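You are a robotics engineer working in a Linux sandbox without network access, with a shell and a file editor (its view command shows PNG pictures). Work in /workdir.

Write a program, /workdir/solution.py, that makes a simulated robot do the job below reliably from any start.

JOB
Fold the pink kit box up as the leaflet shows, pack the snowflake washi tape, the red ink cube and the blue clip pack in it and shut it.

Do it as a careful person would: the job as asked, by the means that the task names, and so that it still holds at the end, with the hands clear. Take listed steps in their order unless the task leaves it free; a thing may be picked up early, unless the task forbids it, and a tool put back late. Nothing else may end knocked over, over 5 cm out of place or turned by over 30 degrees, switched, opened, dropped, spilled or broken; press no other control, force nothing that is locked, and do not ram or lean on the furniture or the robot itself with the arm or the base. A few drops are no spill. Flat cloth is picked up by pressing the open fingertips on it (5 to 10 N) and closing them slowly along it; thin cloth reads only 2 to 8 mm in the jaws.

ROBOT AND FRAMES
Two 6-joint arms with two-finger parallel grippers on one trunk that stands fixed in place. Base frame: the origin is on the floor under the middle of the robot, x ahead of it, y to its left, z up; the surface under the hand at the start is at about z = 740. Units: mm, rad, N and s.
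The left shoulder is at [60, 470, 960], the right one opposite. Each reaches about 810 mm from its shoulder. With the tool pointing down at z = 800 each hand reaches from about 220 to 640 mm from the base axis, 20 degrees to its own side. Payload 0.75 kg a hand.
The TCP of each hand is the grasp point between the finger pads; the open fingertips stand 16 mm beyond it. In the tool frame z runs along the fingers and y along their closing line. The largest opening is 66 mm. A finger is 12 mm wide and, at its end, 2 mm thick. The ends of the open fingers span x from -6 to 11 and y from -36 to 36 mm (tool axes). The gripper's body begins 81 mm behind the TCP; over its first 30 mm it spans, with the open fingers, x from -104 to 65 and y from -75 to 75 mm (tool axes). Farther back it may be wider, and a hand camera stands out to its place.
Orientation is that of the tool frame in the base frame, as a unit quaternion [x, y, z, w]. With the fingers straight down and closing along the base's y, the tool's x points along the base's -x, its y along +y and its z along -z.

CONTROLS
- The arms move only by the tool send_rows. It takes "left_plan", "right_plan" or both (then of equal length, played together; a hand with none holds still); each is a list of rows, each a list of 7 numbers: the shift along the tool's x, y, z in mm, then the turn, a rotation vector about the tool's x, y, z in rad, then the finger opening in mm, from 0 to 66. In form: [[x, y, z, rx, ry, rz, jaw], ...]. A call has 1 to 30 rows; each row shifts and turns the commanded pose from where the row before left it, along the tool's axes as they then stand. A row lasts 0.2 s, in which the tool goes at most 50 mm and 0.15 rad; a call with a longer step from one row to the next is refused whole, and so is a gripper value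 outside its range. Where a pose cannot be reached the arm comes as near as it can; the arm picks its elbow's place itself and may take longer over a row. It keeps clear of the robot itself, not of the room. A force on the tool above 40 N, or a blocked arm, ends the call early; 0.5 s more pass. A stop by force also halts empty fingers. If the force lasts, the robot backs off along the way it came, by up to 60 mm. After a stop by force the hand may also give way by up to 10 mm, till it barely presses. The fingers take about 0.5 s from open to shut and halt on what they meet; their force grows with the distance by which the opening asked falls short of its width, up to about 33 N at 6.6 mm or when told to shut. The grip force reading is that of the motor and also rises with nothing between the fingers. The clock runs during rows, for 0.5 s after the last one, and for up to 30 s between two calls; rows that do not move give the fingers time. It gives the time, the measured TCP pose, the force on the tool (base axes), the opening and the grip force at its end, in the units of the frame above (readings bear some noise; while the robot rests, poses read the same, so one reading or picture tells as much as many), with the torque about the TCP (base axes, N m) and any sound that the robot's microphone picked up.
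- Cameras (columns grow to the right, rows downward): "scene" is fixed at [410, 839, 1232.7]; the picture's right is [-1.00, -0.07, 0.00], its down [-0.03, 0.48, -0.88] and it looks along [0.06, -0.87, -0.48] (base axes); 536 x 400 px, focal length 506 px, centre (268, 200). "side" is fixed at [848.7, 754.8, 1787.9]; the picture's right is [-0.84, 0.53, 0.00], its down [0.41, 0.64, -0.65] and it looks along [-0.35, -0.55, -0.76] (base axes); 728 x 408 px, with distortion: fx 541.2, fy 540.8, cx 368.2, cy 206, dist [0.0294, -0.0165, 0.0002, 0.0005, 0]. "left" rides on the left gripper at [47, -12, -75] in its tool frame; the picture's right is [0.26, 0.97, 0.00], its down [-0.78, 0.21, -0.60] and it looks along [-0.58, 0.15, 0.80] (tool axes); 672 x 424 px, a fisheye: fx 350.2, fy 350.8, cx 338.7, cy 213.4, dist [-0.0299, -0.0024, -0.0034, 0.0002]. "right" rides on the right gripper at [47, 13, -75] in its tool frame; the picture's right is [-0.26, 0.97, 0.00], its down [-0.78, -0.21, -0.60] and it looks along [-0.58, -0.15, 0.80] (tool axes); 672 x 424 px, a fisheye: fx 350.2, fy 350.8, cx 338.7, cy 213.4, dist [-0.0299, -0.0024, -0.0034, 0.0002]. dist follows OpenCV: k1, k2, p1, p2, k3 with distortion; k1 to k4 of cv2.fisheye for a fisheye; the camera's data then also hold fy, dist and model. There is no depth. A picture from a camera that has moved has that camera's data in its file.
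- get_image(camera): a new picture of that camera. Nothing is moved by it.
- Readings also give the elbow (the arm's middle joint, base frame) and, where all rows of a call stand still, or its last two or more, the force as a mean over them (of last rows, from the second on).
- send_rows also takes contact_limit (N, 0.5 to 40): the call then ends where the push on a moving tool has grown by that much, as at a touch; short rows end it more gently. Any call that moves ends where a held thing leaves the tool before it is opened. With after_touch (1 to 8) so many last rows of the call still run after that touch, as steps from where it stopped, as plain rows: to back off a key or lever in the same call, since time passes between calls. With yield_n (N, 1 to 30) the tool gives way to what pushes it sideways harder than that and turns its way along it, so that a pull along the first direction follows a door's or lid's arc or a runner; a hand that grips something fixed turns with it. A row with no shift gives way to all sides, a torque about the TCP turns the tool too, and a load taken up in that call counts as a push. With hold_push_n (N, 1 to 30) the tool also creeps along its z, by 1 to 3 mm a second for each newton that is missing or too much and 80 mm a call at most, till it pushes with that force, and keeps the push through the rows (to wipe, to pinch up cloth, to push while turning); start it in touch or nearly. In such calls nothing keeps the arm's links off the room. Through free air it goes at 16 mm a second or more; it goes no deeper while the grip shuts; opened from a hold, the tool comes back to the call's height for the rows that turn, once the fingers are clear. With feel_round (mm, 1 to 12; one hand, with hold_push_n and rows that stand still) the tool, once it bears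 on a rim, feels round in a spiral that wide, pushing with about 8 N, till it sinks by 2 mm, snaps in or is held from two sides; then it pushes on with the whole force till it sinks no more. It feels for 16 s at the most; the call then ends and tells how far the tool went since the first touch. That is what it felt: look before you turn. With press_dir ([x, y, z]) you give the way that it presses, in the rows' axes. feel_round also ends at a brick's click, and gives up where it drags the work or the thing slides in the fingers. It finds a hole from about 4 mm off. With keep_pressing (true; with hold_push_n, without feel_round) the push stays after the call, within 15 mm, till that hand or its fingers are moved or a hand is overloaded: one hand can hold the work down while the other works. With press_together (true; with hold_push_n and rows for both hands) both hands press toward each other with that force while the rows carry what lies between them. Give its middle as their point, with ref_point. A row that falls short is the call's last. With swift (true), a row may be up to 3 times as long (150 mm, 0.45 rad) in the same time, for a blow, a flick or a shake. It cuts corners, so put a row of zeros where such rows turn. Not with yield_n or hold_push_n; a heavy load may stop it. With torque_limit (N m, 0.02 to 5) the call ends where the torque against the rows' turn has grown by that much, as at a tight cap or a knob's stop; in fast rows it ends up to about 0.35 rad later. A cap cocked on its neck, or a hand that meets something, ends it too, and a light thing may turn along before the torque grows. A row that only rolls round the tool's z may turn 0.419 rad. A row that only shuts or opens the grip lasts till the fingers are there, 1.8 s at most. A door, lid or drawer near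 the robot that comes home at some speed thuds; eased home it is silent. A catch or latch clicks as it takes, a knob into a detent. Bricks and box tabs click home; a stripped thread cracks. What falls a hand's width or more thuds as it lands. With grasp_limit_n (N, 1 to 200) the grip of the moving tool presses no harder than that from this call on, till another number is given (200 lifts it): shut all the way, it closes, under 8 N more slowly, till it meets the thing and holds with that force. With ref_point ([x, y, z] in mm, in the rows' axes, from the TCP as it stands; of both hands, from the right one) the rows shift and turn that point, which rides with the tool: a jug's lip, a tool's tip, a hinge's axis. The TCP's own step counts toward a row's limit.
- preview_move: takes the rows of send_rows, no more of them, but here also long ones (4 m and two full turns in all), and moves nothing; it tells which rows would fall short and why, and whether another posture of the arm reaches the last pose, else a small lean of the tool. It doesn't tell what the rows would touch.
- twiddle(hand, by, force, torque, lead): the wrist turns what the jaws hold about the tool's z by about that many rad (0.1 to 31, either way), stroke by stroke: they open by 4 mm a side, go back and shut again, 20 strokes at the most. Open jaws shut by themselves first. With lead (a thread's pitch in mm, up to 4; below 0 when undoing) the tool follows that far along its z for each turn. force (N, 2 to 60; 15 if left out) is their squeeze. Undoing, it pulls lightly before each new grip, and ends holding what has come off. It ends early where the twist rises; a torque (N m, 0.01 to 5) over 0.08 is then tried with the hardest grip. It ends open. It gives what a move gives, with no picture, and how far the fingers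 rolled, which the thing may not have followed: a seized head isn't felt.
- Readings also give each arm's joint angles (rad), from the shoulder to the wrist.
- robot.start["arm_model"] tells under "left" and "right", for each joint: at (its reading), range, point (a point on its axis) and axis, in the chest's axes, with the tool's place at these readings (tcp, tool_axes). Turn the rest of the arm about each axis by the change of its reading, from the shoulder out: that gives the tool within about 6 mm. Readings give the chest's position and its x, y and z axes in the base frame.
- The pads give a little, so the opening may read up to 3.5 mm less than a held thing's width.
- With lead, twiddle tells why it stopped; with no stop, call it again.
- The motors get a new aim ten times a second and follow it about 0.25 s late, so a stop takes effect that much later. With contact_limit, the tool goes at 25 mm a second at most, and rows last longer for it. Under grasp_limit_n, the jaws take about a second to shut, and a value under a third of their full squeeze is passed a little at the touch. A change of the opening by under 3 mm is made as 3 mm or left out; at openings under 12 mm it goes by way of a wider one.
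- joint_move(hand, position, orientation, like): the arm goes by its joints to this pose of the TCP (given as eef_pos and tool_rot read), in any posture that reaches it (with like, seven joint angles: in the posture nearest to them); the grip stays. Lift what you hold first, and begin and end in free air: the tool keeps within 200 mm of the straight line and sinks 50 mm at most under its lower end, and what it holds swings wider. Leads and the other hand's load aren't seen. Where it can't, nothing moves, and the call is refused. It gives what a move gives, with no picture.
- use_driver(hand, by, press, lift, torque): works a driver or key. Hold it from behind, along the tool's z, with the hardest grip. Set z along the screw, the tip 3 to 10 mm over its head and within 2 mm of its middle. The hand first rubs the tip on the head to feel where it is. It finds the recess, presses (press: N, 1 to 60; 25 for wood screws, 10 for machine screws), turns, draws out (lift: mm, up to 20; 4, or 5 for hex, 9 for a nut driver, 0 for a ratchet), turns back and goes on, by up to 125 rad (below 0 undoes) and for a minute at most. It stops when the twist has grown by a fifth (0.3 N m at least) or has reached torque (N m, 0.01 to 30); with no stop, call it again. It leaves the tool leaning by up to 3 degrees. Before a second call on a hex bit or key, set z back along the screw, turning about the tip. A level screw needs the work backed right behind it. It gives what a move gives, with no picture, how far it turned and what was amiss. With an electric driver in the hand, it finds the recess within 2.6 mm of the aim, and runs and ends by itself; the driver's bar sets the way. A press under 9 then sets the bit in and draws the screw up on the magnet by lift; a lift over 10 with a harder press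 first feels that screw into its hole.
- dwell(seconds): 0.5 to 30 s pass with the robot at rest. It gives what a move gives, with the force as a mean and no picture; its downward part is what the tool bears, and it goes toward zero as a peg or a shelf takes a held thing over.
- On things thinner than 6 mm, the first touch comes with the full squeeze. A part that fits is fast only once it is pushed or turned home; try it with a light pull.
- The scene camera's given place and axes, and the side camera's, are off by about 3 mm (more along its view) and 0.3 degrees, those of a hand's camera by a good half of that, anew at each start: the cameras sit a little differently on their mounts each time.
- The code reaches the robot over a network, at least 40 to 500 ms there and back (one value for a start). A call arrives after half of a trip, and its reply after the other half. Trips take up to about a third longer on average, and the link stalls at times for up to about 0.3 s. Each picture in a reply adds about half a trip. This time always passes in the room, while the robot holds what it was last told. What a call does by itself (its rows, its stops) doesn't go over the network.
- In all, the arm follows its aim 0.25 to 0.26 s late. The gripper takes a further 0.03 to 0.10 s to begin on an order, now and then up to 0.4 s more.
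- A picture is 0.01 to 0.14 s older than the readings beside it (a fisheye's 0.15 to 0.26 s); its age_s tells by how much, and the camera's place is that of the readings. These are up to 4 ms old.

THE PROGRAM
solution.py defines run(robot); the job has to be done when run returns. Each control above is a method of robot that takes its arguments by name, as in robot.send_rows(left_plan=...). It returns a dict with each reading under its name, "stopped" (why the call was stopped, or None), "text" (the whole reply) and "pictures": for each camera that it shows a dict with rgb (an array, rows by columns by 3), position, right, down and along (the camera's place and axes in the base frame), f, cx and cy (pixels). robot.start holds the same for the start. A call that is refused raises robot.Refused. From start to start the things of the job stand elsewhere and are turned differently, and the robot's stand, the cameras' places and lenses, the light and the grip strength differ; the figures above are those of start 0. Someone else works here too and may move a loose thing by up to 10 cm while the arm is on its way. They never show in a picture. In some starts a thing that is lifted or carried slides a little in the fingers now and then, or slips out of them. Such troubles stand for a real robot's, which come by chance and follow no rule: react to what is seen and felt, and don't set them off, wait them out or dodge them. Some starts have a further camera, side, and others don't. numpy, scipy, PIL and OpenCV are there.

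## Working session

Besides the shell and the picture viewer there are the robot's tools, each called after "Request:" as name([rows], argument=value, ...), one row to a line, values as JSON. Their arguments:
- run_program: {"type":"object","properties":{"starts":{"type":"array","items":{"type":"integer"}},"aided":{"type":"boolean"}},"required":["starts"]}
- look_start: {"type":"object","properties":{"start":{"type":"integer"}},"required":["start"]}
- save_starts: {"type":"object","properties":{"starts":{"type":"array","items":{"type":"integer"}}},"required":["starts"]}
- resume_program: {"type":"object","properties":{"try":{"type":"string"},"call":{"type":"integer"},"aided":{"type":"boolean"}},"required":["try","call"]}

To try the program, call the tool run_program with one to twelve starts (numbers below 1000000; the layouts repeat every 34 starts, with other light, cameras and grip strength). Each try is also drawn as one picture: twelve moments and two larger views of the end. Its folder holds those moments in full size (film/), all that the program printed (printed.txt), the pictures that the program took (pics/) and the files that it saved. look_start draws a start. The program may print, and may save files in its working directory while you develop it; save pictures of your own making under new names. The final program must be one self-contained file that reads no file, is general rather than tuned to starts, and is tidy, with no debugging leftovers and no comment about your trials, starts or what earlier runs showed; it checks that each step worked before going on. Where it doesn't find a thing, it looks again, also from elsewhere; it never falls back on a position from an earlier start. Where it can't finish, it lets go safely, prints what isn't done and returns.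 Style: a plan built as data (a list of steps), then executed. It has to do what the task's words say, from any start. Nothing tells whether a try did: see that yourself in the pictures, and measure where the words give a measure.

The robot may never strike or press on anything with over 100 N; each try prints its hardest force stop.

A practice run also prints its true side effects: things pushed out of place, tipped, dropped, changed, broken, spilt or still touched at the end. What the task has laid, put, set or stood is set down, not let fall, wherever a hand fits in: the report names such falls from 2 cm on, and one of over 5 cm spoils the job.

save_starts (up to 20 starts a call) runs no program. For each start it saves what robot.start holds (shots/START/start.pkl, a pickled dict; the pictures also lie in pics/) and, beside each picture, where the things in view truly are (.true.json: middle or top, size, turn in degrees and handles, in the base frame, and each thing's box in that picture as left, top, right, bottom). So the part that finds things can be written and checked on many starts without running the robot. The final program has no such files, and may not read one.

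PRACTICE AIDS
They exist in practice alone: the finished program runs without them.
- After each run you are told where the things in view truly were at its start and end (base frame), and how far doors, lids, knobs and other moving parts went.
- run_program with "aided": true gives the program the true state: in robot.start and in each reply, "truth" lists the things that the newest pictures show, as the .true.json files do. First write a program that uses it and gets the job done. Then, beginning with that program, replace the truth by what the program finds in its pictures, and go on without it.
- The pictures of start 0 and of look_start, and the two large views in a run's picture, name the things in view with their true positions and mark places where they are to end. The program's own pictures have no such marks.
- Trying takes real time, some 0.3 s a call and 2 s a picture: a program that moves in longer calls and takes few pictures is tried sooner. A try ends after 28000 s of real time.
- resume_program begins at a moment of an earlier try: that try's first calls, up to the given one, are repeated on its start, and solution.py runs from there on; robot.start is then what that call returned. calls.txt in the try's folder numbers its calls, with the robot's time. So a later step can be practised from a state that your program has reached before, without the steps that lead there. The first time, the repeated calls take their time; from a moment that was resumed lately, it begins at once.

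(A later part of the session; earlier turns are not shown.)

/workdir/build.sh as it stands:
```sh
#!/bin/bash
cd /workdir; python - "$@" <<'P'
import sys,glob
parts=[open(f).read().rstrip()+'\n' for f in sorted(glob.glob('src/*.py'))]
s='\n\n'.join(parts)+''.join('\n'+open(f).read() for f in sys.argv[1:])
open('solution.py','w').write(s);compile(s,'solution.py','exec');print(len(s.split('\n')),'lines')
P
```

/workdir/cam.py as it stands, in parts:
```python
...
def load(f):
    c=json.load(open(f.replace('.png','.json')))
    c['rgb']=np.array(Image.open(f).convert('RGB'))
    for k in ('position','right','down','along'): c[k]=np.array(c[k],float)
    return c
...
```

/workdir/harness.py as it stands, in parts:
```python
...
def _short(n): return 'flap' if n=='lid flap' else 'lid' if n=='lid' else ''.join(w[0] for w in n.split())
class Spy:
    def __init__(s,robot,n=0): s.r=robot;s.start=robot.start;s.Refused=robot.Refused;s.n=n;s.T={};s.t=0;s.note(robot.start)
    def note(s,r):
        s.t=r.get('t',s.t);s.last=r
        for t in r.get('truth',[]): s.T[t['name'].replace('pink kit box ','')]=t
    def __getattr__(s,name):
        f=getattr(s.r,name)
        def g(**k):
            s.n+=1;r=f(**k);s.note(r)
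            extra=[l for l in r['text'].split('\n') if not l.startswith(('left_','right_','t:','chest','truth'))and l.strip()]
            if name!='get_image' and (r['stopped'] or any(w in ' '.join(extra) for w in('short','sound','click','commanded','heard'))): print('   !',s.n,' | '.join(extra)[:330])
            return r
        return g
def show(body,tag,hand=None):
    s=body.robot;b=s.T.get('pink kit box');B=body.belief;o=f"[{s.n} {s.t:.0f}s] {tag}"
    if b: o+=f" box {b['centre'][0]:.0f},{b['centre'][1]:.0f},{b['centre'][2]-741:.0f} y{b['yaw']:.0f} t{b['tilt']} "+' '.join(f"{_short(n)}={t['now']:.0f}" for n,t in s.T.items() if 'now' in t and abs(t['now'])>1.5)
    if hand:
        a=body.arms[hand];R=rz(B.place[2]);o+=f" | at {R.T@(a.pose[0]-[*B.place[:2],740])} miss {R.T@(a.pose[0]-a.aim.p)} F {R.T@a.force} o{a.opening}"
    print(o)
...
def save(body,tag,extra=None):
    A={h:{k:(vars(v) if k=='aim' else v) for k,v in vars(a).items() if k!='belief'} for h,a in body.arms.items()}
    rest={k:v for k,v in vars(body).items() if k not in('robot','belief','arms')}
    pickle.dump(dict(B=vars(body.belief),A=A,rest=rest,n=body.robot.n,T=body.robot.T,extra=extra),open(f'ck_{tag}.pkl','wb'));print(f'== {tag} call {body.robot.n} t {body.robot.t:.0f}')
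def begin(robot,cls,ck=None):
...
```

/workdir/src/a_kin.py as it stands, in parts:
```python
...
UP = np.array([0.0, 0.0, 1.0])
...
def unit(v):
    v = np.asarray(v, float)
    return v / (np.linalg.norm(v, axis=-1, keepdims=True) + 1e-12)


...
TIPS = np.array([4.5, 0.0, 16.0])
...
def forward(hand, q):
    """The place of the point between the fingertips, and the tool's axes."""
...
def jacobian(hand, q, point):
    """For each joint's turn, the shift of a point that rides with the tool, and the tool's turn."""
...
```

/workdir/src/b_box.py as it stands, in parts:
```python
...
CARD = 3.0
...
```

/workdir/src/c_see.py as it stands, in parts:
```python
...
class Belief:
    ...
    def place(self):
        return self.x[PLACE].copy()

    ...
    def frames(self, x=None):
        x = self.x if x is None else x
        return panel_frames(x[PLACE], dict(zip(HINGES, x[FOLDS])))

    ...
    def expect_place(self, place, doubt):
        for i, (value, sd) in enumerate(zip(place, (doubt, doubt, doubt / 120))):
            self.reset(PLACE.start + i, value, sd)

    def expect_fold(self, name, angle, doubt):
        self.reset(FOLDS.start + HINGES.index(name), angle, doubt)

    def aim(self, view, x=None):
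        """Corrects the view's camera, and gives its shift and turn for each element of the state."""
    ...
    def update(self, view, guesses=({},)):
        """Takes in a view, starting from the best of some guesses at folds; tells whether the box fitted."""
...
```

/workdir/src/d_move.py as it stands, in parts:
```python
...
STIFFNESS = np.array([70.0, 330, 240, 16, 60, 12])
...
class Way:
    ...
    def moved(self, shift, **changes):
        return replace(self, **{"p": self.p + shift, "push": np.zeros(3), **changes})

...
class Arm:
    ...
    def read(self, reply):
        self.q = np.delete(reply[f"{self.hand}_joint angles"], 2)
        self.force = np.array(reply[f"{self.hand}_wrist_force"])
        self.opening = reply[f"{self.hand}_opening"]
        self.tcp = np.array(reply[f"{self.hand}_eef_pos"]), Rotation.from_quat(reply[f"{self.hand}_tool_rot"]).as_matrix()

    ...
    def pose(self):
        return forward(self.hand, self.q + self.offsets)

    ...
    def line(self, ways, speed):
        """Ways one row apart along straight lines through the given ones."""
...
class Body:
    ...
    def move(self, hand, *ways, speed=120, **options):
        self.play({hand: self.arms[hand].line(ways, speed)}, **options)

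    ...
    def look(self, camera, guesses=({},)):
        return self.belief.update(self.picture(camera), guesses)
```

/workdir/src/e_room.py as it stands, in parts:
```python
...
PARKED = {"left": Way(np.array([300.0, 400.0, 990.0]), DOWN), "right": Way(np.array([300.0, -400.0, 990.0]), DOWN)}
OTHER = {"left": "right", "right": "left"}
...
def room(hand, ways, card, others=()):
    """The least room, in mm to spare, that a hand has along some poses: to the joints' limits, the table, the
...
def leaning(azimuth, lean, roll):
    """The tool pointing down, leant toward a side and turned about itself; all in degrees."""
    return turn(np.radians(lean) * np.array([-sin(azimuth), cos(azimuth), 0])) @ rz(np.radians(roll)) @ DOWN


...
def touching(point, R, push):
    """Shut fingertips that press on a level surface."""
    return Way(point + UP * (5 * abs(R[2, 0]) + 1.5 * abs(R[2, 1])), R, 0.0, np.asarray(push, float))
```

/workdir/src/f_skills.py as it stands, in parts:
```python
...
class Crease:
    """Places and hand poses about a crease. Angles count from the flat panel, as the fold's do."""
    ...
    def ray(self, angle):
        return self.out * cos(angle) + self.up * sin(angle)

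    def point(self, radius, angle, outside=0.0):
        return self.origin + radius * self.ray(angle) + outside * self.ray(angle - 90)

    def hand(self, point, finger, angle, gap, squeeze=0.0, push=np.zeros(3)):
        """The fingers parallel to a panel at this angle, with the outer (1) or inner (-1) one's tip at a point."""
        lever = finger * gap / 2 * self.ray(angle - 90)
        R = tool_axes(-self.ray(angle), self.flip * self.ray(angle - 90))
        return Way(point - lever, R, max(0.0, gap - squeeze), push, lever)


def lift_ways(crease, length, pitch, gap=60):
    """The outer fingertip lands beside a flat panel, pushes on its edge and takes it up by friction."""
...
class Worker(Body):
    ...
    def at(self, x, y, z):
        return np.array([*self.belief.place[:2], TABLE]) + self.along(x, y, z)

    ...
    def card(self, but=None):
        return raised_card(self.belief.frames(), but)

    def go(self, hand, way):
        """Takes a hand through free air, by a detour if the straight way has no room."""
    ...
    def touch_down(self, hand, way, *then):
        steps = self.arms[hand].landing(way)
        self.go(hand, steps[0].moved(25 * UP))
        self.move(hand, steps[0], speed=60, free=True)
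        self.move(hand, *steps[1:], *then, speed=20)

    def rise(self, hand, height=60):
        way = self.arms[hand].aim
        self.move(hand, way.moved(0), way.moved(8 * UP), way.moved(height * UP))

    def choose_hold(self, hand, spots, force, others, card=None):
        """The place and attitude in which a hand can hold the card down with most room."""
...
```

Request:
resume_program(try="021_start29", call=42, aided=true)

```text
start 29: the program ran to its end; ended at 186 s after 42 calls; force stops 0; side effects: none; picture: runs/022_start29/film.png
truly, at the start (base frame, mm): pink kit box middle [396.0, 140.0, 741.0], turned -16.0 degrees; snowflake washi tape middle [475.0, -236.0, 757.0], turned -97.0 degrees; pink kit box inside top [396.0, 142.0, 743.0], turned -16.0 degrees; red ink cube middle [400.0, -213.0, 757.0], turned 71.0 degrees; blue clip pack middle [336.0, -166.0, 757.0], turned 57.0 degrees; goods board middle [403.0, -205.0, 744.0], turned 63.0 degrees; pink kit box front wall middle [371.0, 53.0, 741.0], turned to -0.0 degrees (shut 90.0, open 0.0); pink kit box left front ear middle [275.0, 78.0, 741.0], turned to -0.0 degrees (shut 90.0, open 0.0); pink kit box wall top middle [364.0, 27.0, 741.0], turned to -0.0 degrees (shut 90.0, open 0.0); pink kit box inner wall middle [357.0, 2.0, 741.0], turned to 0.0 degrees (shut 90.0, open 0.0); pink kit box left side middle [299.0, 167.0, 741.0], turned to -0.0 degrees (shut 90.0, open 0.0); pink kit box right front ear middle [467.0, 24.0, 741.0], turned to -0.0 degrees (shut 90.0, open 0.0); pink kit box back wall middle [420.0, 227.0, 741.0], turned to -0.0 degrees (shut 90.0, open 0.0); pink kit box right side middle [492.0, 113.0, 741.0], turned to -0.0 degrees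 (shut 90.0, open 0.0); pink kit box left back ear middle [324.0, 254.0, 741.0], turned to 0.0 degrees (shut 90.0, open 0.0); pink kit box right back ear middle [516.0, 200.0, 741.0], turned to 0.0 degrees (shut 90.0, open 0.0)
truly, at the end (base frame, mm): pink kit box middle [386.0, 118.0, 742.0], turned -18.0 degrees; snowflake washi tape middle [475.0, -236.0, 757.0], turned -97.0 degrees; pink kit box inside top [387.0, 119.0, 743.0], turned -18.0 degrees; red ink cube middle [400.0, -213.0, 757.0], turned 71.0 degrees; blue clip pack middle [336.0, -166.0, 757.0], turned 57.0 degrees; pink kit box left side middle [291.0, 148.0, 745.0], turned to 8.2 degrees (shut 90.0, open 0.0); pink kit box front wall middle [358.0, 32.0, 742.0], turned to 0.1 degrees (shut 90.0, open 0.0); pink kit box left front ear middle [263.0, 60.0, 745.0], turned to 0.0 degrees (shut 90.0, open 0.0); pink kit box wall top middle [350.0, 6.0, 742.0], turned to 0.1 degrees (shut 90.0, open 0.0); pink kit box inner wall middle [342.0, -19.0, 742.0], turned to -0.0 degrees (shut 90.0, open 0.0); pink kit box back wall middle [414.0, 203.0, 742.0], turned to -0.0 degrees (shut 90.0, open 0.0); pink kit box right side middle [481.0, 87.0, 742.0], turned to 0.0 degrees (shut 90.0, open 0.0); pink kit box left back ear middle [319.0, 234.0, 745.0], turned to 0.0 degrees (shut 90.0, open 0.0); pink kit box right back ear middle [509.0, 172.0, 742.0], turned to 0.1 degrees (shut 90.0, open 0.0); pink kit box right front ear middle [453.0, -1.0, 742.0], turned to 0.0 degrees (shut 90.0, open 0.0); pink kit box right lid wing middle [526.0, 259.0, 742.0], turned to 0.0 degrees (shut 90.0, open 0.0)
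truly, parts that move: pink kit box front wall turns from 90 (shut) to 0 (open) degrees: -0 at the start, -0 to 0.1 on the way, 0.1 at the end; pink kit box left front ear turns from 90 (shut) to 0 (open) degrees: -0 at the start, -0 to -0 on the way, 0 at the end; pink kit box wall top turns from 90 (shut) to 0 (open) degrees: -0 at the start, -0 to 0.1 on the way, 0.1 at the end; pink kit box inner wall turns from 90 (shut) to 0 (open) degrees: 0 at the start, 0 to 0 on the way, -0 at the end; pink kit box left side turns from 90 (shut) to 0 (open) degrees: -0 at the start, -0 to 8.4 on the way, 8.2 at the end; pink kit box right front ear turns from 90 (shut) to 0 (open) degrees: -0 at the start, -0 to -0 on the way, 0 at the end; pink kit box back wall turns from 90 (shut) to 0 (open) degrees: -0 at the start, -0 to -0 on the way, -0 at the end; pink kit box right side turns from 90 (shut) to 0 (open) degrees: -0 at the start, -0 to -0 on the way, 0 at the end
nder box 388,118,0 y-18 t0 ls=7 | at [-98.9  14.6  10.7] miss [-0.  -0.4 -0.2] F [1.2 0.1 0.8] o60.0
[57 116s] sweep box 388,118,0 y-18 t0 ls=8 | at [-64.   14.4  40.7] miss [ 8.1 -0.6  3.9] F [-0.1 -0.1 -1.1] o60.0
[58 119s] sweep box 388,118,0 y-18 t0 ls=8 | at [-15.6  18.1  33. ] miss [ 4.8  3.1 -0.8] F [-2.3  1.5  1.4] o60.0
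[60 128s] held box 388,118,0 y-18 t0 ls=8 | at [-14.   17.4  33.6] miss [ 6.4  2.4 -0.2] F [-1.9  0.   1.5] o60.0
[61 131s] off box 388,118,0 y-18 t0 ls=8 | at [-63.9  13.1 115.1] miss [ 0.5 -1.9  1.2] F [-0.7  0.  -2. ] o60.0
   look 62 left ok (162, 161) [382.3 121.2 -17.5] 
[63 134s] end box 387,120,1 y-18 t0 ls=8 | at [ 29.4 -15.7  51.2] miss [ -4.1  -4.5 -14.3] F [ 1.7  3.7 -2.5] o0.0
== l call 63 t 134
[]
   look 66 left ok (190, 196) [386.6 118.5 -17.4] 
   hold 12 [-42.7  -2.4   5.5] [ 57.9  33.5 -74.3] [-75.5  56.4 -33.5]
[69 152s] hold box 386,118,0 y-18 t0 ls=8 | at [-43.3 -17.1   4.9] miss [-3.3 -2.1 -0.7] F [ 1.8  9.2 22.4] o0.0
   look 70 left ok (171, 173) [386.2 118.4 -17.5] 
   go: tight -109.51671758460782
   ! 72 left hand out of reach, approached as far as the arm can: row 1 (row 1: joint 2 at its end (1 is at the shoulder); short by 13.0 mm and 0.017 rad) | left joints allow a turn about the tool's z of: [4.887, -1.047]
[73 156s] down box 386,118,0 y-18 t0 ls=8 | at [101.7  18.   27.9] miss [ 0.2  3.  21.6] F [-3.   1.2  2. ] o60.0
[74 158s] push box 386,118,0 y-18 t0 ls=8 | at [ 63.4 -14.   12.1] miss [-31.1 -29.    5.9] F [ 3.8 -1.2 -0.6] o60.0
[75 160s] rise box 386,118,0 y-18 t0 ls=8 | at [ 63.1 -15.4  21.7] miss [-30.9 -30.4   7.2] F [ 6.1 -3.3 -1.3] o60.0
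[76 163s] rise box 386,118,0 y-18 t0 ls=8 | at [53.9 -5.9 39.4] miss [-27.7 -20.9  -0.7] F [ 6.4 -3.2 -1.7] o60.0
[77 166s] under box 386,118,0 y-18 t0 ls=8 | at [98.9 16.7 28.2] miss [ 0.1  1.7 17.3] F [-4.5  1.1  1.3] o60.0
[78 168s] sweep box 386,117,0 y-18 t0 ls=8 | at [65.6  5.3 48.2] miss [-6.5 -9.7 11.4] F [ 6.4 -2.6 -1.6] o60.0
[79 171s] sweep box 386,117,0 y-18 t0 ls=8 | at [15.1  7.8 42. ] miss [-5.3 -7.2  8.2] F [ 4.6 -2.4 -2.3] o60.0
[81 180s] held box 386,117,0 y-18 t0 ls=8 | at [13.8  7.3 43.2] miss [-6.7 -7.7  9.4] F [ 2.7 -1.  -1.9] o60.0
[82 183s] off box 386,117,0 y-18 t0 ls=8 | at [ 67.   15.7 125.3] miss [ 2.6  0.7 11.4] F [ 0.3  0.5 -1.7] o60.0
   look 83 left ok (163, 164) [382.  119.9 -17.3] rs=-4/0
[84 186s] end box 386,118,1 y-18 t0 ls=8 | at [-35.7 -19.3  54.5] miss [ -0.5  -4.4 -11.1] F [-0.1  4.1 -2.2] o0.0
== r call 84 t 186
```

```bash
cd /workdir; head -12 $(ls -d runs/* | tail -1)/printed.txt
```

```text
[(('left', 0, 1, 78), -9), (('left', 0, -1, 78), -12), (('left', 0, -1, 70), -23), (('left', 15, 1, 78), -5), (('left', 15, -1, 78), -8), (('left', 15, -1, 70), -19), (('left', -15, 1, 78), -12), (('left', -15, -1, 78), -15), (('left', -15, -1, 70), -26)]
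   look 45 left ok (156, 156) [375.8 124.8 -14.1] 
   hold 8 [ 35.1 -24.3   5.5] [  0.   66.9 -74.3] [-86.6  37.2  33.5]
[48 100s] hold box 379,121,0 y-14 t0  | at [ 40.3 -17.    5.2] miss [ 0.3 -2.  -0.3] F [ 2.5  9.  23.5] o0.0
   look 49 left ok (152, 156) [375.5 124.3 -14.1] 
[52 104s] down box 379,121,0 y-14 t0  | at [-101.1   13.9    6.8] miss [ 0.4 -1.1  0.6] F [ 1.  -0.2  8.9] o59.8
[53 106s] push box 387,118,0 y-17 t0  | at [-83.5  18.6   8.2] miss [10.9  3.6  2. ] F [-11.3   2.1  -0.2] o61.4
[54 109s] rise box 387,118,0 y-18 t0 ls=8 | at [-82.9  18.7  14.2] miss [11.1  3.7 -0.3] F [-10.9   1.5  -3.8] o61.4
[55 112s] rise box 388,118,0 y-18 t0 ls=7 | at [-60.   23.6  43.9] miss [21.7  8.6  3.8] F [-0.1  1.1 -2.2] o60.0
[56 114s] under box 388,118,0 y-18 t0 ls=7 | at [-98.9  14.6  10.7] miss [-0.  -0.4 -0.2] F [1.2 0.1 0.8] o60.0
[57 116s] sweep box 388,118,0 y-18 t0 ls=8 | at [-64.   14.4  40.7] miss [ 8.1 -0.6  3.9] F [-0.1 -0.1 -1.1] o60.0
[58 119s] sweep box 388,118,0 y-18 t0 ls=8 | at [-15.6  18.1  33. ] miss [ 4.8  3.1 -0.8] F [-2.3  1.5  1.4] o60.0
```

```bash
cd /workdir
python - <<'E'
s=open('harness.py').read()
s=s.replace('''o+=f" box {b['centre'][0]:.0f},{b['centre'][1]:.0f},{b['centre'][2]-741:.0f} y{b['yaw']:.0f} t{b['tilt']} "''','''o+=f" {b['centre'][0]:.0f},{b['centre'][1]:.0f},{b['yaw']:.0f} "+(f"z{b['centre'][2]-741:.0f} t{b['tilt']} " if b['centre'][2]>742.5 else '')''')
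s=s.replace('''o+=f" | at {R.T@(a.pose[0]-[*B.place[:2],740])} miss {R.T@(a.pose[0]-a.aim.p)} F {R.T@a.force} o{a.opening}"''','''f=lambda v:','.join(f'{x:.0f}' for x in v);o+=f" |@{f(R.T@(a.pose[0]-[*B.place[:2],740]))} e {f(R.T@(a.pose[0]-a.aim.p))} F {f(R.T@a.force)} o{a.opening}"''')
s=s.replace('''if 'now' in t and abs(t['now'])>1.5)''','''if 'now' in t and abs(t['now']-LAST.get(n,0))>0.9)
    LAST.update({n:t['now'] for n,t in s.T.items() if 'now' in t and abs(t['now']-LAST.get(n,0))>0.9})''')
s=s.replace("class Spy:","LAST={}\nclass Spy:")
s=s.replace('''o=f"[{s.n} {s.t:.0f}s] {tag}"''','''o=f"{s.n} {tag}"''')
open('harness.py','w').write(s)
E
cat > x4.py <<'E'
def steady(b,hand,push):
    arm=b.arms[hand];w=arm.aim
    miss=push+arm.force
    b.move(hand,replace(w,push=w.push+0.8*miss))
def stroke(c,length,pitch,P,angles,gap=60):
    return [c.hand(c.point(length,a,CARD/2),1,pitch,gap,push=3*c.ray(a+90)-P*c.ray(a)) for a in angles]
def test(b,name,length,hand,along,flip,pitch,P,spot):
    B=b.belief;holder=OTHER[hand];arm=b.arms[hand]
    c=Crease(B.frames(),name,along,flip);down,push,rise=lift_ways(c,length,pitch)
    print('room',room(hand,[down]+rise,b.card(name)))
    b.go(holder,PARKED[holder]);b.go(hand,down.moved(100*UP));b.look(hand)
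    c=Crease(B.frames(),name,along,flip);down,push,rise=lift_ways(c,length,pitch)
    hold=b.choose_hold(holder,[c.point(r,180,CARD/2) for r in spot],24,[down,arm.aim]+rise[::4])
    b.touch_down(holder,hold);show(b,'hold',holder);steady(b,holder,-24*UP+4*c.out);show(b,'hold',holder)
    b.look(hand)
    c=Crease(B.frames(),name,along,flip);down,push,rise=lift_ways(c,length,pitch)
    b.touch_down(hand,down);show(b,'down',hand)
    b.move(hand,*[replace(w,push=-2*UP-f*c.out) for w,f in zip(push,(2,P,P))],speed=20);show(b,'push',hand)
    c.origin=c.origin+c.out*((arm.pose[0]-arm.aim.p)@c.out)
    for a in range(0,40,8):
        b.move(hand,*stroke(c,length,pitch,P,np.arange(a,a+8,2)+1));show(b,f'rise{a+7}',hand)
    b.move(hand,arm.aim.moved(10*c.ray(35)),arm.aim.moved(10*c.out+60*UP));show(b,'off',hand)
    b.rise(holder);B.expect_fold(name,15,10);B.expect_place(B.place,4)
def run(robot):
    b=begin(robot,Worker,'/workdir/runs/021_start29/ck_drag.pkl');B=b.belief
    w=touching(b.at(0,0,3),leaning(0,0,-50),-12*UP);d=np.array([30,-10,0.])
    b.touch_down('left',w);b.move('left',replace(w,push=w.push+6*unit(d)),replace(w,p=w.p+d,push=w.push+6*unit(d)),speed=30);show(b,'drag','left');b.rise('left');b.move('left',b.arms['left'].aim.moved(40*UP,jaw=66))
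    B.expect_place(B.place+d,10);b.look('left');save(b,'a')
    test(b,'left side',47.3,'left',0,1,78,10,(90,110))
    test(b,'inner wall',44.5,'right',0,1,70,10,(100,120))
E
./build.sh harness.py x4.py
```

```text
923 lines
```

Request:
resume_program(try="021_start29", call=42, aided=true)

```text
start 29: the program ran to its end; ended at 169 s after 45 calls; force stops 0; side effects: none; picture: runs/023_start29/film.png
truly, at the start (base frame, mm): pink kit box middle [396.0, 140.0, 741.0], turned -16.0 degrees; snowflake washi tape middle [475.0, -236.0, 757.0], turned -97.0 degrees; pink kit box inside top [396.0, 142.0, 743.0], turned -16.0 degrees; red ink cube middle [400.0, -213.0, 757.0], turned 71.0 degrees; blue clip pack middle [336.0, -166.0, 757.0], turned 57.0 degrees; goods board middle [403.0, -205.0, 744.0], turned 63.0 degrees; pink kit box front wall middle [371.0, 53.0, 741.0], turned to -0.0 degrees (shut 90.0, open 0.0); pink kit box left front ear middle [275.0, 78.0, 741.0], turned to -0.0 degrees (shut 90.0, open 0.0); pink kit box wall top middle [364.0, 27.0, 741.0], turned to -0.0 degrees (shut 90.0, open 0.0); pink kit box inner wall middle [357.0, 2.0, 741.0], turned to 0.0 degrees (shut 90.0, open 0.0); pink kit box left side middle [299.0, 167.0, 741.0], turned to -0.0 degrees (shut 90.0, open 0.0); pink kit box right front ear middle [467.0, 24.0, 741.0], turned to -0.0 degrees (shut 90.0, open 0.0); pink kit box back wall middle [420.0, 227.0, 741.0], turned to -0.0 degrees (shut 90.0, open 0.0); pink kit box right side middle [492.0, 113.0, 741.0], turned to -0.0 degrees (shut 90.0, open 0.0); pink kit box left back ear middle [324.0, 254.0, 741.0], turned to 0.0 degrees (shut 90.0, open 0.0); pink kit box right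 back ear middle [516.0, 200.0, 741.0], turned to 0.0 degrees (shut 90.0, open 0.0)
truly, at the end (base frame, mm): pink kit box middle [423.0, 110.0, 742.0], turned -14.0 degrees; snowflake washi tape middle [475.0, -236.0, 757.0], turned -97.0 degrees; pink kit box inside top [423.0, 112.0, 743.0], turned -14.0 degrees; red ink cube middle [400.0, -213.0, 757.0], turned 71.0 degrees; blue clip pack middle [336.0, -166.0, 757.0], turned 57.0 degrees; pink kit box inner wall middle [388.0, -29.0, 742.0], turned to 0.0 degrees (shut 90.0, open 0.0); pink kit box back wall middle [445.0, 197.0, 742.0], turned to 0.0 degrees (shut 90.0, open 0.0); pink kit box wall top middle [394.0, -4.0, 742.0], turned to -0.1 degrees (shut 90.0, open 0.0); pink kit box right side middle [520.0, 85.0, 742.0], turned to 0.1 degrees (shut 90.0, open 0.0); pink kit box front wall middle [401.0, 22.0, 742.0], turned to 0.1 degrees (shut 90.0, open 0.0); pink kit box left side middle [327.0, 134.0, 747.0], turned to 13.7 degrees (shut 90.0, open 0.0); pink kit box right back ear middle [542.0, 172.0, 742.0], turned to 0.0 degrees (shut 90.0, open 0.0); pink kit box left back ear middle [349.0, 221.0, 747.0], turned to 0.0 degrees (shut 90.0, open 0.0); pink kit box left front ear middle [304.0, 45.0, 747.0], turned to 0.0 degrees (shut 90.0, open 0.0); pink kit box right front ear middle [497.0, -4.0, 742.0], turned to 0.0 degrees (shut 90.0, open 0.0); pink kit box lid middle [466.0, 280.0, 742.0], turned to -0.0 degrees (shut 90.0, open 0.0)
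truly, parts that move: pink kit box front wall turns from 90 (shut) to 0 (open) degrees: -0 at the start, -0 to 2.4 on the way, 0.1 at the end; pink kit box left front ear turns from 90 (shut) to 0 (open) degrees: -0 at the start, -0 to 0.1 on the way, 0 at the end; pink kit box wall top turns from 90 (shut) to 0 (open) degrees: -0 at the start, -0.1 to 11.2 on the way, -0.1 at the end; pink kit box inner wall turns from 90 (shut) to 0 (open) degrees: 0 at the start, 0 to 11.2 on the way, 0 at the end; pink kit box left side turns from 90 (shut) to 0 (open) degrees: -0 at the start, -0 to 37.4 on the way, 13.7 at the end; pink kit box right front ear turns from 90 (shut) to 0 (open) degrees: -0 at the start, -0 to -0 on the way, 0 at the end; pink kit box back wall turns from 90 (shut) to 0 (open) degrees: -0 at the start, -0 to -0 on the way, 0 at the end; pink kit box right side turns from 90 (shut) to 0 (open) degrees: -0 at the start, -0 to 0.1 on the way, 0.1 at the end
46 drag 413,113,-13  |@37,-1,3 e 5,1,0 F -6,1,9 o0.0
   look 49 left ok (153, 154) [408.4 115.3 -12.6] 
== a call 49 t 96
room 17.32919592741942
   look 52 left ok (161, 162) [408.5 114.9 -12.5] 
   hold 1 [13.2 -2.9  6.3] [  0.   66.9 -74.3] [ -0.  -74.3 -66.9]
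55 hold 413,110,-13  |@12,-1,7 e -1,-1,0 F 4,15,23 o0.0
56 hold 413,111,-13  |@12,-1,7 e -2,-1,0 F -0,-11,22 o0.0
   look 57 left ok (153, 154) [408.5 114.6 -12.5] 
60 down 413,112,-13  |@-103,0,6 e -1,0,-0 F 0,2,7 o59.8
61 push 416,112,-13  |@-89,2,7 e 5,2,1 F -13,2,1 o61.4
62 rise7 423,111,-13 ls=4 |@-82,1,13 e 7,1,1 F -11,-0,-2 o61.7
63 rise15 423,111,-13 ls=11 |@-81,1,19 e 7,1,0 F -10,0,-3 o61.4
64 rise23 424,111,-13 ls=19 |@-79,1,25 e 7,1,0 F -10,-1,-3 o61.2
65 rise31 424,111,-13 ls=27 |@-76,1,31 e 7,1,1 F -9,-1,-2 o61.2
66 rise39 424,111,-13 ls=37 |@-71,1,38 e 8,1,2 F -9,-2,-1 o61.0
67 off 424,111,-13 ls=14 |@-89,-2,98 e 1,-2,2 F -0,0,-2 o60.0
room 30.0
   look 71 right ok (208, 213) [416.3 113.8 -13.1] 
   hold 28 [-0.1 -0.3  4.1] [-22.4 -12.9 -96.6] [-83.7 -48.3  25.9]
74 hold 423,110,-14  |@-0,-1,4 e -0,-1,0 F 2,-5,28 o0.0
75 hold 422,108,-13  |@0,-5,5 e 0,-5,1 F -1,6,14 o0.0
   look 76 right ok (96, 107) [416.5 112.8 -13. ] 
79 down 422,107,-13  |@0,-143,12 e 0,1,1 F -0,-0,6 o59.5
80 push 423,109,-14  |@1,-135,13 e 1,2,3 F -1,-15,2 o61.4
81 rise7 423,110,-14 fw=1 |@-0,-134,14 e -0,1,-2 F 1,-13,-2 o61.9
82 rise15 423,110,-14  |@-0,-134,16 e -0,-0,-6 F 1,-12,-3 o61.4
83 rise23 423,110,-14 fw=2 wt=3 iw=3 |@-1,-134,21 e -1,-2,-7 F 2,-13,-1 o61.7
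84 rise31 423,110,-14 wt=7 iw=6 |@-0,-132,27 e -0,-3,-7 F 0,-14,0 o61.4
85 rise39 423,110,-14 fw=0 wt=11 iw=11 |@-0,-130,31 e -0,-4,-8 F -0,-14,0 o61.4
86 off 423,110,-14 wt=-0 iw=0 |@-1,-137,95 e -1,-1,-3 F -0,0,-1 o59.8
```

```bash
cd /workdir; cat > t10.py <<'E'
exec(open('off.py').read())
import matplotlib;matplotlib.use('Agg');import matplotlib.pyplot as plt
fig,ax=plt.subplots(4,6,figsize=(18,11))
for row,(runs,h) in enumerate(((['019','020'],'left'),(['021','022','023'],'left'),(['021','022','023'],'right'))):
    D=[];last=None
    for r in runs:
        for n,hh,qc,q,sense,F,T,push,lag in pickle.load(open(glob.glob(f'runs/{r}*/joints.pkl')[0],'rb')):
            if hh!=h or (last is not None and np.allclose(last,qc)): continue
            last=qc;p,R=forward(h,q);J=jacobian(h,q,p-R@TIPS)
            tau=-(J[:3].T@F/1000+J[3:].T@np.array(T));g=jacobian(h,q,p-166*R[:,2])[2]/1000
            D.append(np.c_[tau,(qc-q-lag[:,0]*g)*1000,sense,np.full(6,np.linalg.norm(push)>0)])
    D=np.array(D)
    for j in range(6):
        m=abs(D[:,j,1])<150
        ax[row,j].scatter(D[m,j,0],D[m,j,1],c=D[m,j,2],cmap='coolwarm',s=12+20*D[m,j,3],edgecolors='k',linewidths=.3);x=np.array([D[m,j,0].min(),D[m,j,0].max()]);ax[row,j].plot(x,x/STIFFNESS[j]*1000);ax[row,j].grid()
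plt.tight_layout();plt.savefig('v/a.png',dpi=80)
E
python t10.py
```

```text
Traceback (most recent call last):
  File "/workdir/t10.py", line 2, in <module>
    import matplotlib;matplotlib.use('Agg');import matplotlib.pyplot as plt
    ^^^^^^^^^^^^^^^^^
ModuleNotFoundError: No module named 'matplotlib'
```

```bash
cd /workdir; cat > t10.py <<'E'
exec(open('off.py').read())
W,H=400,330;im=np.full((H*2,W*4,3),255,np.uint8)
for row,(runs,h) in enumerate(((['019','020'],'left'),(['021','022','023'],'right'))):
    D=[];last=None
    for r in runs:
        for n,hh,qc,q,sense,F,T,push,lag in pickle.load(open(glob.glob(f'runs/{r}*/joints.pkl')[0],'rb')):
            if hh!=h or (last is not None and np.allclose(last,qc)): continue
            last=qc;p,R=forward(h,q);J=jacobian(h,q,p-R@TIPS)
            tau=-(J[:3].T@F/1000+J[3:].T@np.array(T));g=jacobian(h,q,p-166*R[:,2])[2]/1000
            D.append(np.c_[tau,(qc-q-lag[:,0]*g)*1000,sense,np.full(6,np.linalg.norm(push)>0)])
    D=np.array(D)
    for k,j in enumerate((0,1,2,4)):
        sx,sy=((8,120),(16,70),(10,50),0,(5,80))[j]
        P=lambda x,y:(int(k*W+W/2+x/sx*W/2),int(row*H+H/2-y/sy*H/2))
        cv2.line(im,P(-sx,0),P(sx,0),(200,200,200));cv2.line(im,P(0,-sy),P(0,sy),(200,200,200));cv2.line(im,P(-sx*.6,-sx*.6/STIFFNESS[j]*1e3),P(sx*.6,sx*.6/STIFFNESS[j]*1e3),(0,160,0))
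        cv2.putText(im,f'j{j} x{sx} y{sy}',P(-sx*.95,sy*.85),0,.5,(0,0,0))
        for t,e,s,c in D[:,j]:
            if abs(e)<sy and abs(t)<sx: cv2.circle(im,P(t,e),3 if c else 2,(255,0,0) if s>0 else (0,0,255),-1)
Image.fromarray(im).save('v/a.png')
E
python t10.py
```

```text
(no output)
```

View /workdir/v/a.png

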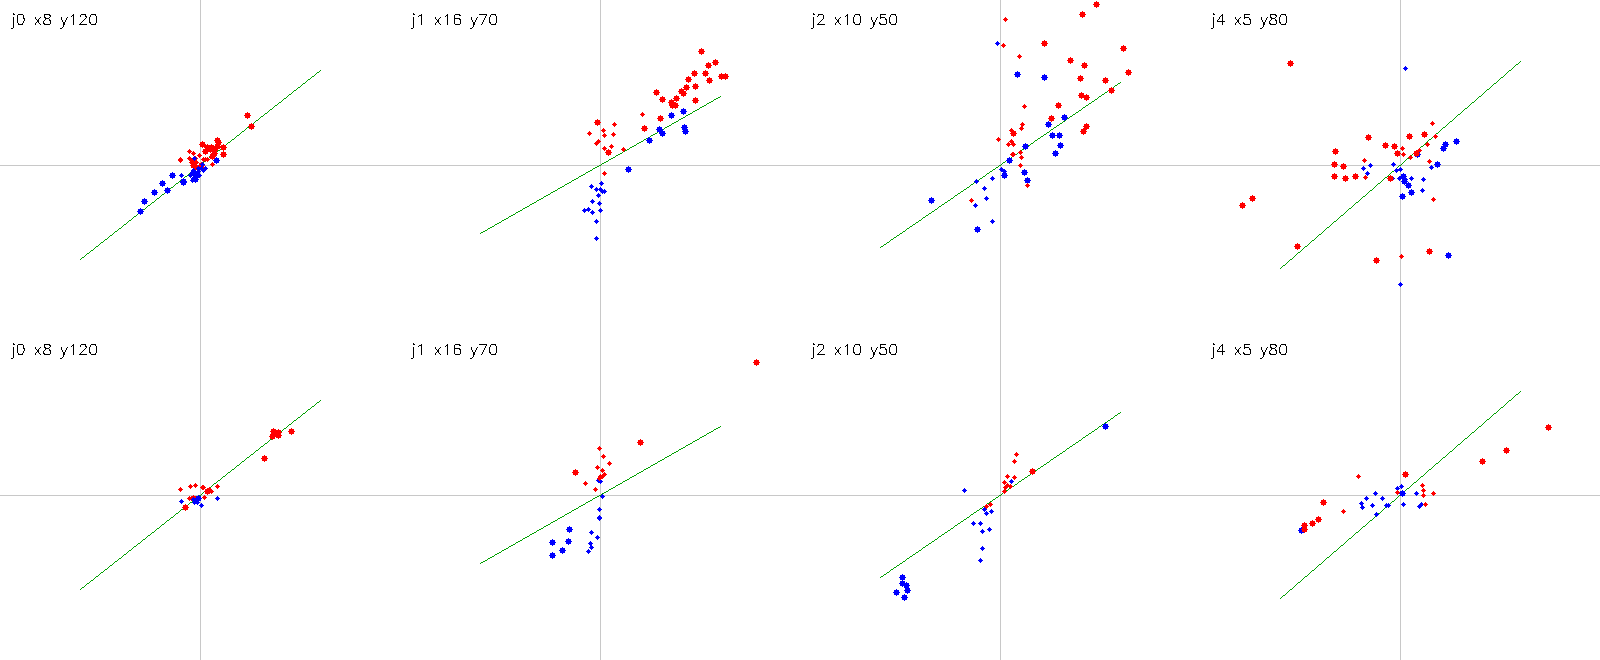

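```bash
cd /workdir; cat > t11.py <<'E'
exec(open('off.py').read())
np.set_printoptions(precision=2,suppress=True,linewidth=200)
for r,h in(('020','left'),('023','right')):
    last=None
    for n,hh,qc,q,sense,F,T,push,lag in pickle.load(open(glob.glob(f'runs/{r}*/joints.pkl')[0],'rb')):
        if hh!=h or (last is not None and np.allclose(last,qc)): continue
        last=qc;p,R=forward(h,q);J=jacobian(h,q,p-R@TIPS)
        tau=-(J[:3].T@F/1000+J[3:].T@np.array(T));g=jacobian(h,q,p-166*R[:,2])[2]/1000
        if np.linalg.norm(push)==0: print(n,q,((qc-q)*1000).round().astype(int),sense.round().astype(int),tau[[1,2,4]].round(1),(g[1:5]*1000).astype(int))
    print((lag.T*1000).round())
E
python t11.py
```

```text
9 [ 0.47  0.72  1.18  0.07  1.32 -0.95] [  5 -12 -12   2  -3   1] [ 1  1 -1 -1 -1  1] [-0.1 -1.2 -0.9] [-519 -276    0    6]
11 [ 0.47  0.85  1.24  0.08  1.13 -0.97] [ 3 -5 -3  2 -8 -6] [ 1  1  1  1 -1 -1] [ 1.1  0.6 -0. ] [-518 -253    0    6]
16 [ 0.75  0.48  1.95 -1.38  0.59  0.52] [  4 -32  -1   5   6  -7] [ 1 -1  1  1  1 -1] [-0.6  0.6  0.7] [-405 -213  -19   18]
17 [ 0.85  0.23  2.04 -0.11  0.83 -0.47] [  2 -25  -4   4   1  -7] [ 1 -1  1  1  1 -1] [-0.3  1.   0.7] [-355 -229   -4    1]
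19 [ 0.86  0.43  2.12 -0.15  0.53 -0.44] [ 4 -7  4 -2 -2  0] [ 1  1  1 -1 -1  1] [0.9 0.6 0. ] [-347 -167   -3    0]
24 [ 0.54  0.7   1.51  0.45  1.61 -1.05] [ -2 -34   4   5   9   3] [-1 -1  1  1  1  1] [0.  1.1 0.9] [-447 -208   14   32]
25 [ 0.33 -0.13  2.5  -0.05  0.68 -1.07] [ -2 -19   9  -6 -12   4] [-1 -1  1 -1 -1 -1] [0.4 1.2 0.6] [-233 -212   -3   -2]
27 [ 0.31  0.24  2.53 -0.14  0.27 -1.  ] [-10  -1  -8   7   0  -6] [-1  1 -1 -1 -1  1] [ 1.9 -0.4 -0.7] [-240 -112   -2   -2]
32 [ 0.13  0.55  1.84  0.18  1.54 -1.4 ] [  0 -23 -13   0  15  11] [-1 -1  1  0  1  1] [0.2 1.4 0.8] [-375 -167    3   36]
33 [ 0.12  0.49  1.63  0.05  1.14 -1.36] [ -4 -33 -17  -5   0   5] [-1 -1 -1 -1 -1  1] [-0.9 -0.8 -0.2] [-442 -249   -1    6]
35 [ 0.12  0.66  1.63  0.04  0.94 -1.36] [ 5 -5 -8  0 -3  7] [ 0  1  0  0 -1 -1] [ 0.3  0.1 -0.1] [-450 -219   -2    5]
40 [ 0.26  0.27  2.38 -2.38  0.33  1.13] [  8 -32  31 -63  44  70] [ 1 -1  1  1 -1 -1] [-0.6  0.2  0.1] [-309 -173   -7   31]
41 [-0.08  0.21  2.05  0.14  0.91 -0.05] [ -5 -45  30  13 -45 -13] [-1 -1 -1  1  1 -1] [-0.3 -0.1  0. ] [-346 -225    4    6]
43 [-0.08  0.42  2.12  0.2   0.63 -0.12] [ -3 -15  37  20 -58 -26] [-1  1  1  1 -1 -1] [0.4 0.3 0. ] [-342 -165    3    5]
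48 [ 0.42  0.48  1.96 -0.69  1.24  0.91] [ 10 -37  26 -16 -19  34] [ 1 -1  1  1  1 -1] [-0.3  1.   0.8] [-362 -170  -17   30]
[[  0.  25.  25. 150. 150.   0.]
 [  5.  13.   9.   3.   3.   5.]
 [  0.   0.   0.   0.   0.   0.]]
43 [ 0.29 -0.34  2.1  -0.01  1.39  0.34] [-3 -8 -5  2 -4 -2] [-1 -1  1  1 -1 -1] [0.2 0.4 0.1] [-246 -289    0    4]
50 [ 0.27 -0.34  2.1  -0.01  1.39  0.34] [ -2  -1 -14  -1  -4   5] [-1 -1  1  1 -1  0] [-0.1 -0.7 -0.3] [-247 -289    1    4]
53 [ 0.88  1.08  0.88  0.7   0.71 -1.06] [  6  -9 -15  10  -7 -12] [ 1  1 -1  1 -1 -1] [ 0.1 -0.8 -0.7] [-593 -300   17  -12]
54 [ 0.88  1.14  0.86  0.74  0.69 -1.11] [  4 -11 -18   3  -8   0] [ 1  1 -1  1 -1 -1] [-0.  -1.  -0.9] [-593 -296   17  -11]
68 [ 0.88  1.04  0.88  0.66  0.76 -1.  ] [ -3 -40  -7  -3  -1  12] [-1 -1  1 -1  1  1] [-0.7  0.5  0.8] [-592 -303   18  -13]
70 [ 0.9   0.57  1.47  0.19  0.82 -2.09] [  6 -33  -4  -2   2   4] [ 1 -1  1 -1  1 -1] [-0.2  0.7  0.6] [-495 -283    2  -15]
77 [ 0.88  0.69  1.5   0.23  0.64 -2.13] [-4 -8 -5  8  0 -5] [-1  1  1  1 -1 -1] [ 0.7  0.2 -0.1] [-498 -262    2  -16]
78 [ 0.88  0.74  1.5   0.26  0.6  -2.16] [-3 -6 -6  6  1 -7] [-1  1  1  1 -1 -1] [0.3 0.3 0. ] [-498 -252    2  -16]
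86 [ 0.89  0.61  1.42  0.19  0.83 -2.07] [ -5 -39 -14   2  -1   9] [-1 -1 -1 -1  1  1] [-0.7 -0.4 -0.1] [-505 -284    2  -15]
[[  0.  46.  32. 268. 178.   0.]
 [  5.  11.   7.   3.   5.  10.]
 [  2.   5.  -5.   2.   8.   3.]]
```

```bash
cd /workdir; cat > t11.py <<'E'
exec(open('off.py').read())
np.set_printoptions(precision=2,suppress=True,linewidth=200)
for runs,h,lim in((['019','020'],'left',38),(['021','022','023'],'left',70),(['022','023'],'right',99)):
    D=[];last=None
    for r in runs:
        for n,hh,qc,q,sense,F,T,push,lag in pickle.load(open(glob.glob(f'runs/{r}*/joints.pkl')[0],'rb')):
            if hh!=h or n>lim or n<3 or (last is not None and np.allclose(last,qc)): continue
            last=qc;p,R=forward(h,q);J=jacobian(h,q,p-R@TIPS)
            tau=-(J[:3].T@F/1000+J[3:].T@np.array(T));g=jacobian(h,q,p-166*R[:,2])[2]/1000
            tF=-jacobian(h,q,p)[:3].T@F/1000
            D.append(np.c_[(qc-q)*1000,tau,g,sense,np.ones(6),tF])
    D=np.array(D);print(h,runs,len(D))
    for j in range(6):
        A,y=D[:,j,1:5],D[:,j,0];w=np.ones(len(y))
        for _ in range(20):
            c=np.linalg.lstsq(A*w[:,None],y*w,rcond=1e-6)[0];w=1/np.sqrt(1+((A@c-y)/2)**2)
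        print(j,'K %.0f'%(1000/c[0]),c[1:],'mad %.1f'%np.median(abs(A@c-y)),'taumax %.1f'%abs(A[:,0]).max())
E
python t11.py
```

```text
left ['019', '020'] 48
0 K 107 [-0.    4.7  -0.29] mad 2.7 taumax 2.4
1 K 290 [33.07  9.74 -2.47] mad 2.6 taumax 10.0
2 K 275 [55.18  5.12  6.79] mad 3.4 taumax 6.4
3 K 58 [120.37   3.88   1.11] mad 2.1 taumax 2.1
4 K 151 [26.78  4.59 -2.  ] mad 4.2 taumax 5.1
5 K 37 [393.02   4.68   0.25] mad 2.9 taumax 0.3
left ['021', '022', '023'] 57
0 K 88 [-0.    4.77  0.56] mad 2.5 taumax 3.0
1 K 327 [30.29 10.96 -5.62] mad 1.7 taumax 8.7
2 K 402 [-24.76   7.   -13.96] mad 1.4 taumax 4.9
3 K 54 [475.94   1.41  -1.43] mad 3.0 taumax 1.1
4 K 128 [-10.66   2.04   0.94] mad 2.7 taumax 1.8
5 K 33 [6577.99    4.3     1.24] mad 2.2 taumax 0.3
right ['022', '023'] 28
0 K 75 [-0.    2.37  0.43] mad 1.7 taumax 3.7
1 K 326 [95.09 14.85 30.36] mad 2.6 taumax 18.3
2 K 254 [-25.64   4.23 -18.61] mad 1.8 taumax 12.8
3 K 58 [-56.3    3.34  -0.67] mad 2.4 taumax 2.4
4 K 126 [-149.25    0.02   -1.97] mad 1.3 taumax 3.7
5 K 12 [26.17  5.78  1.89] mad 3.0 taumax 0.1
```

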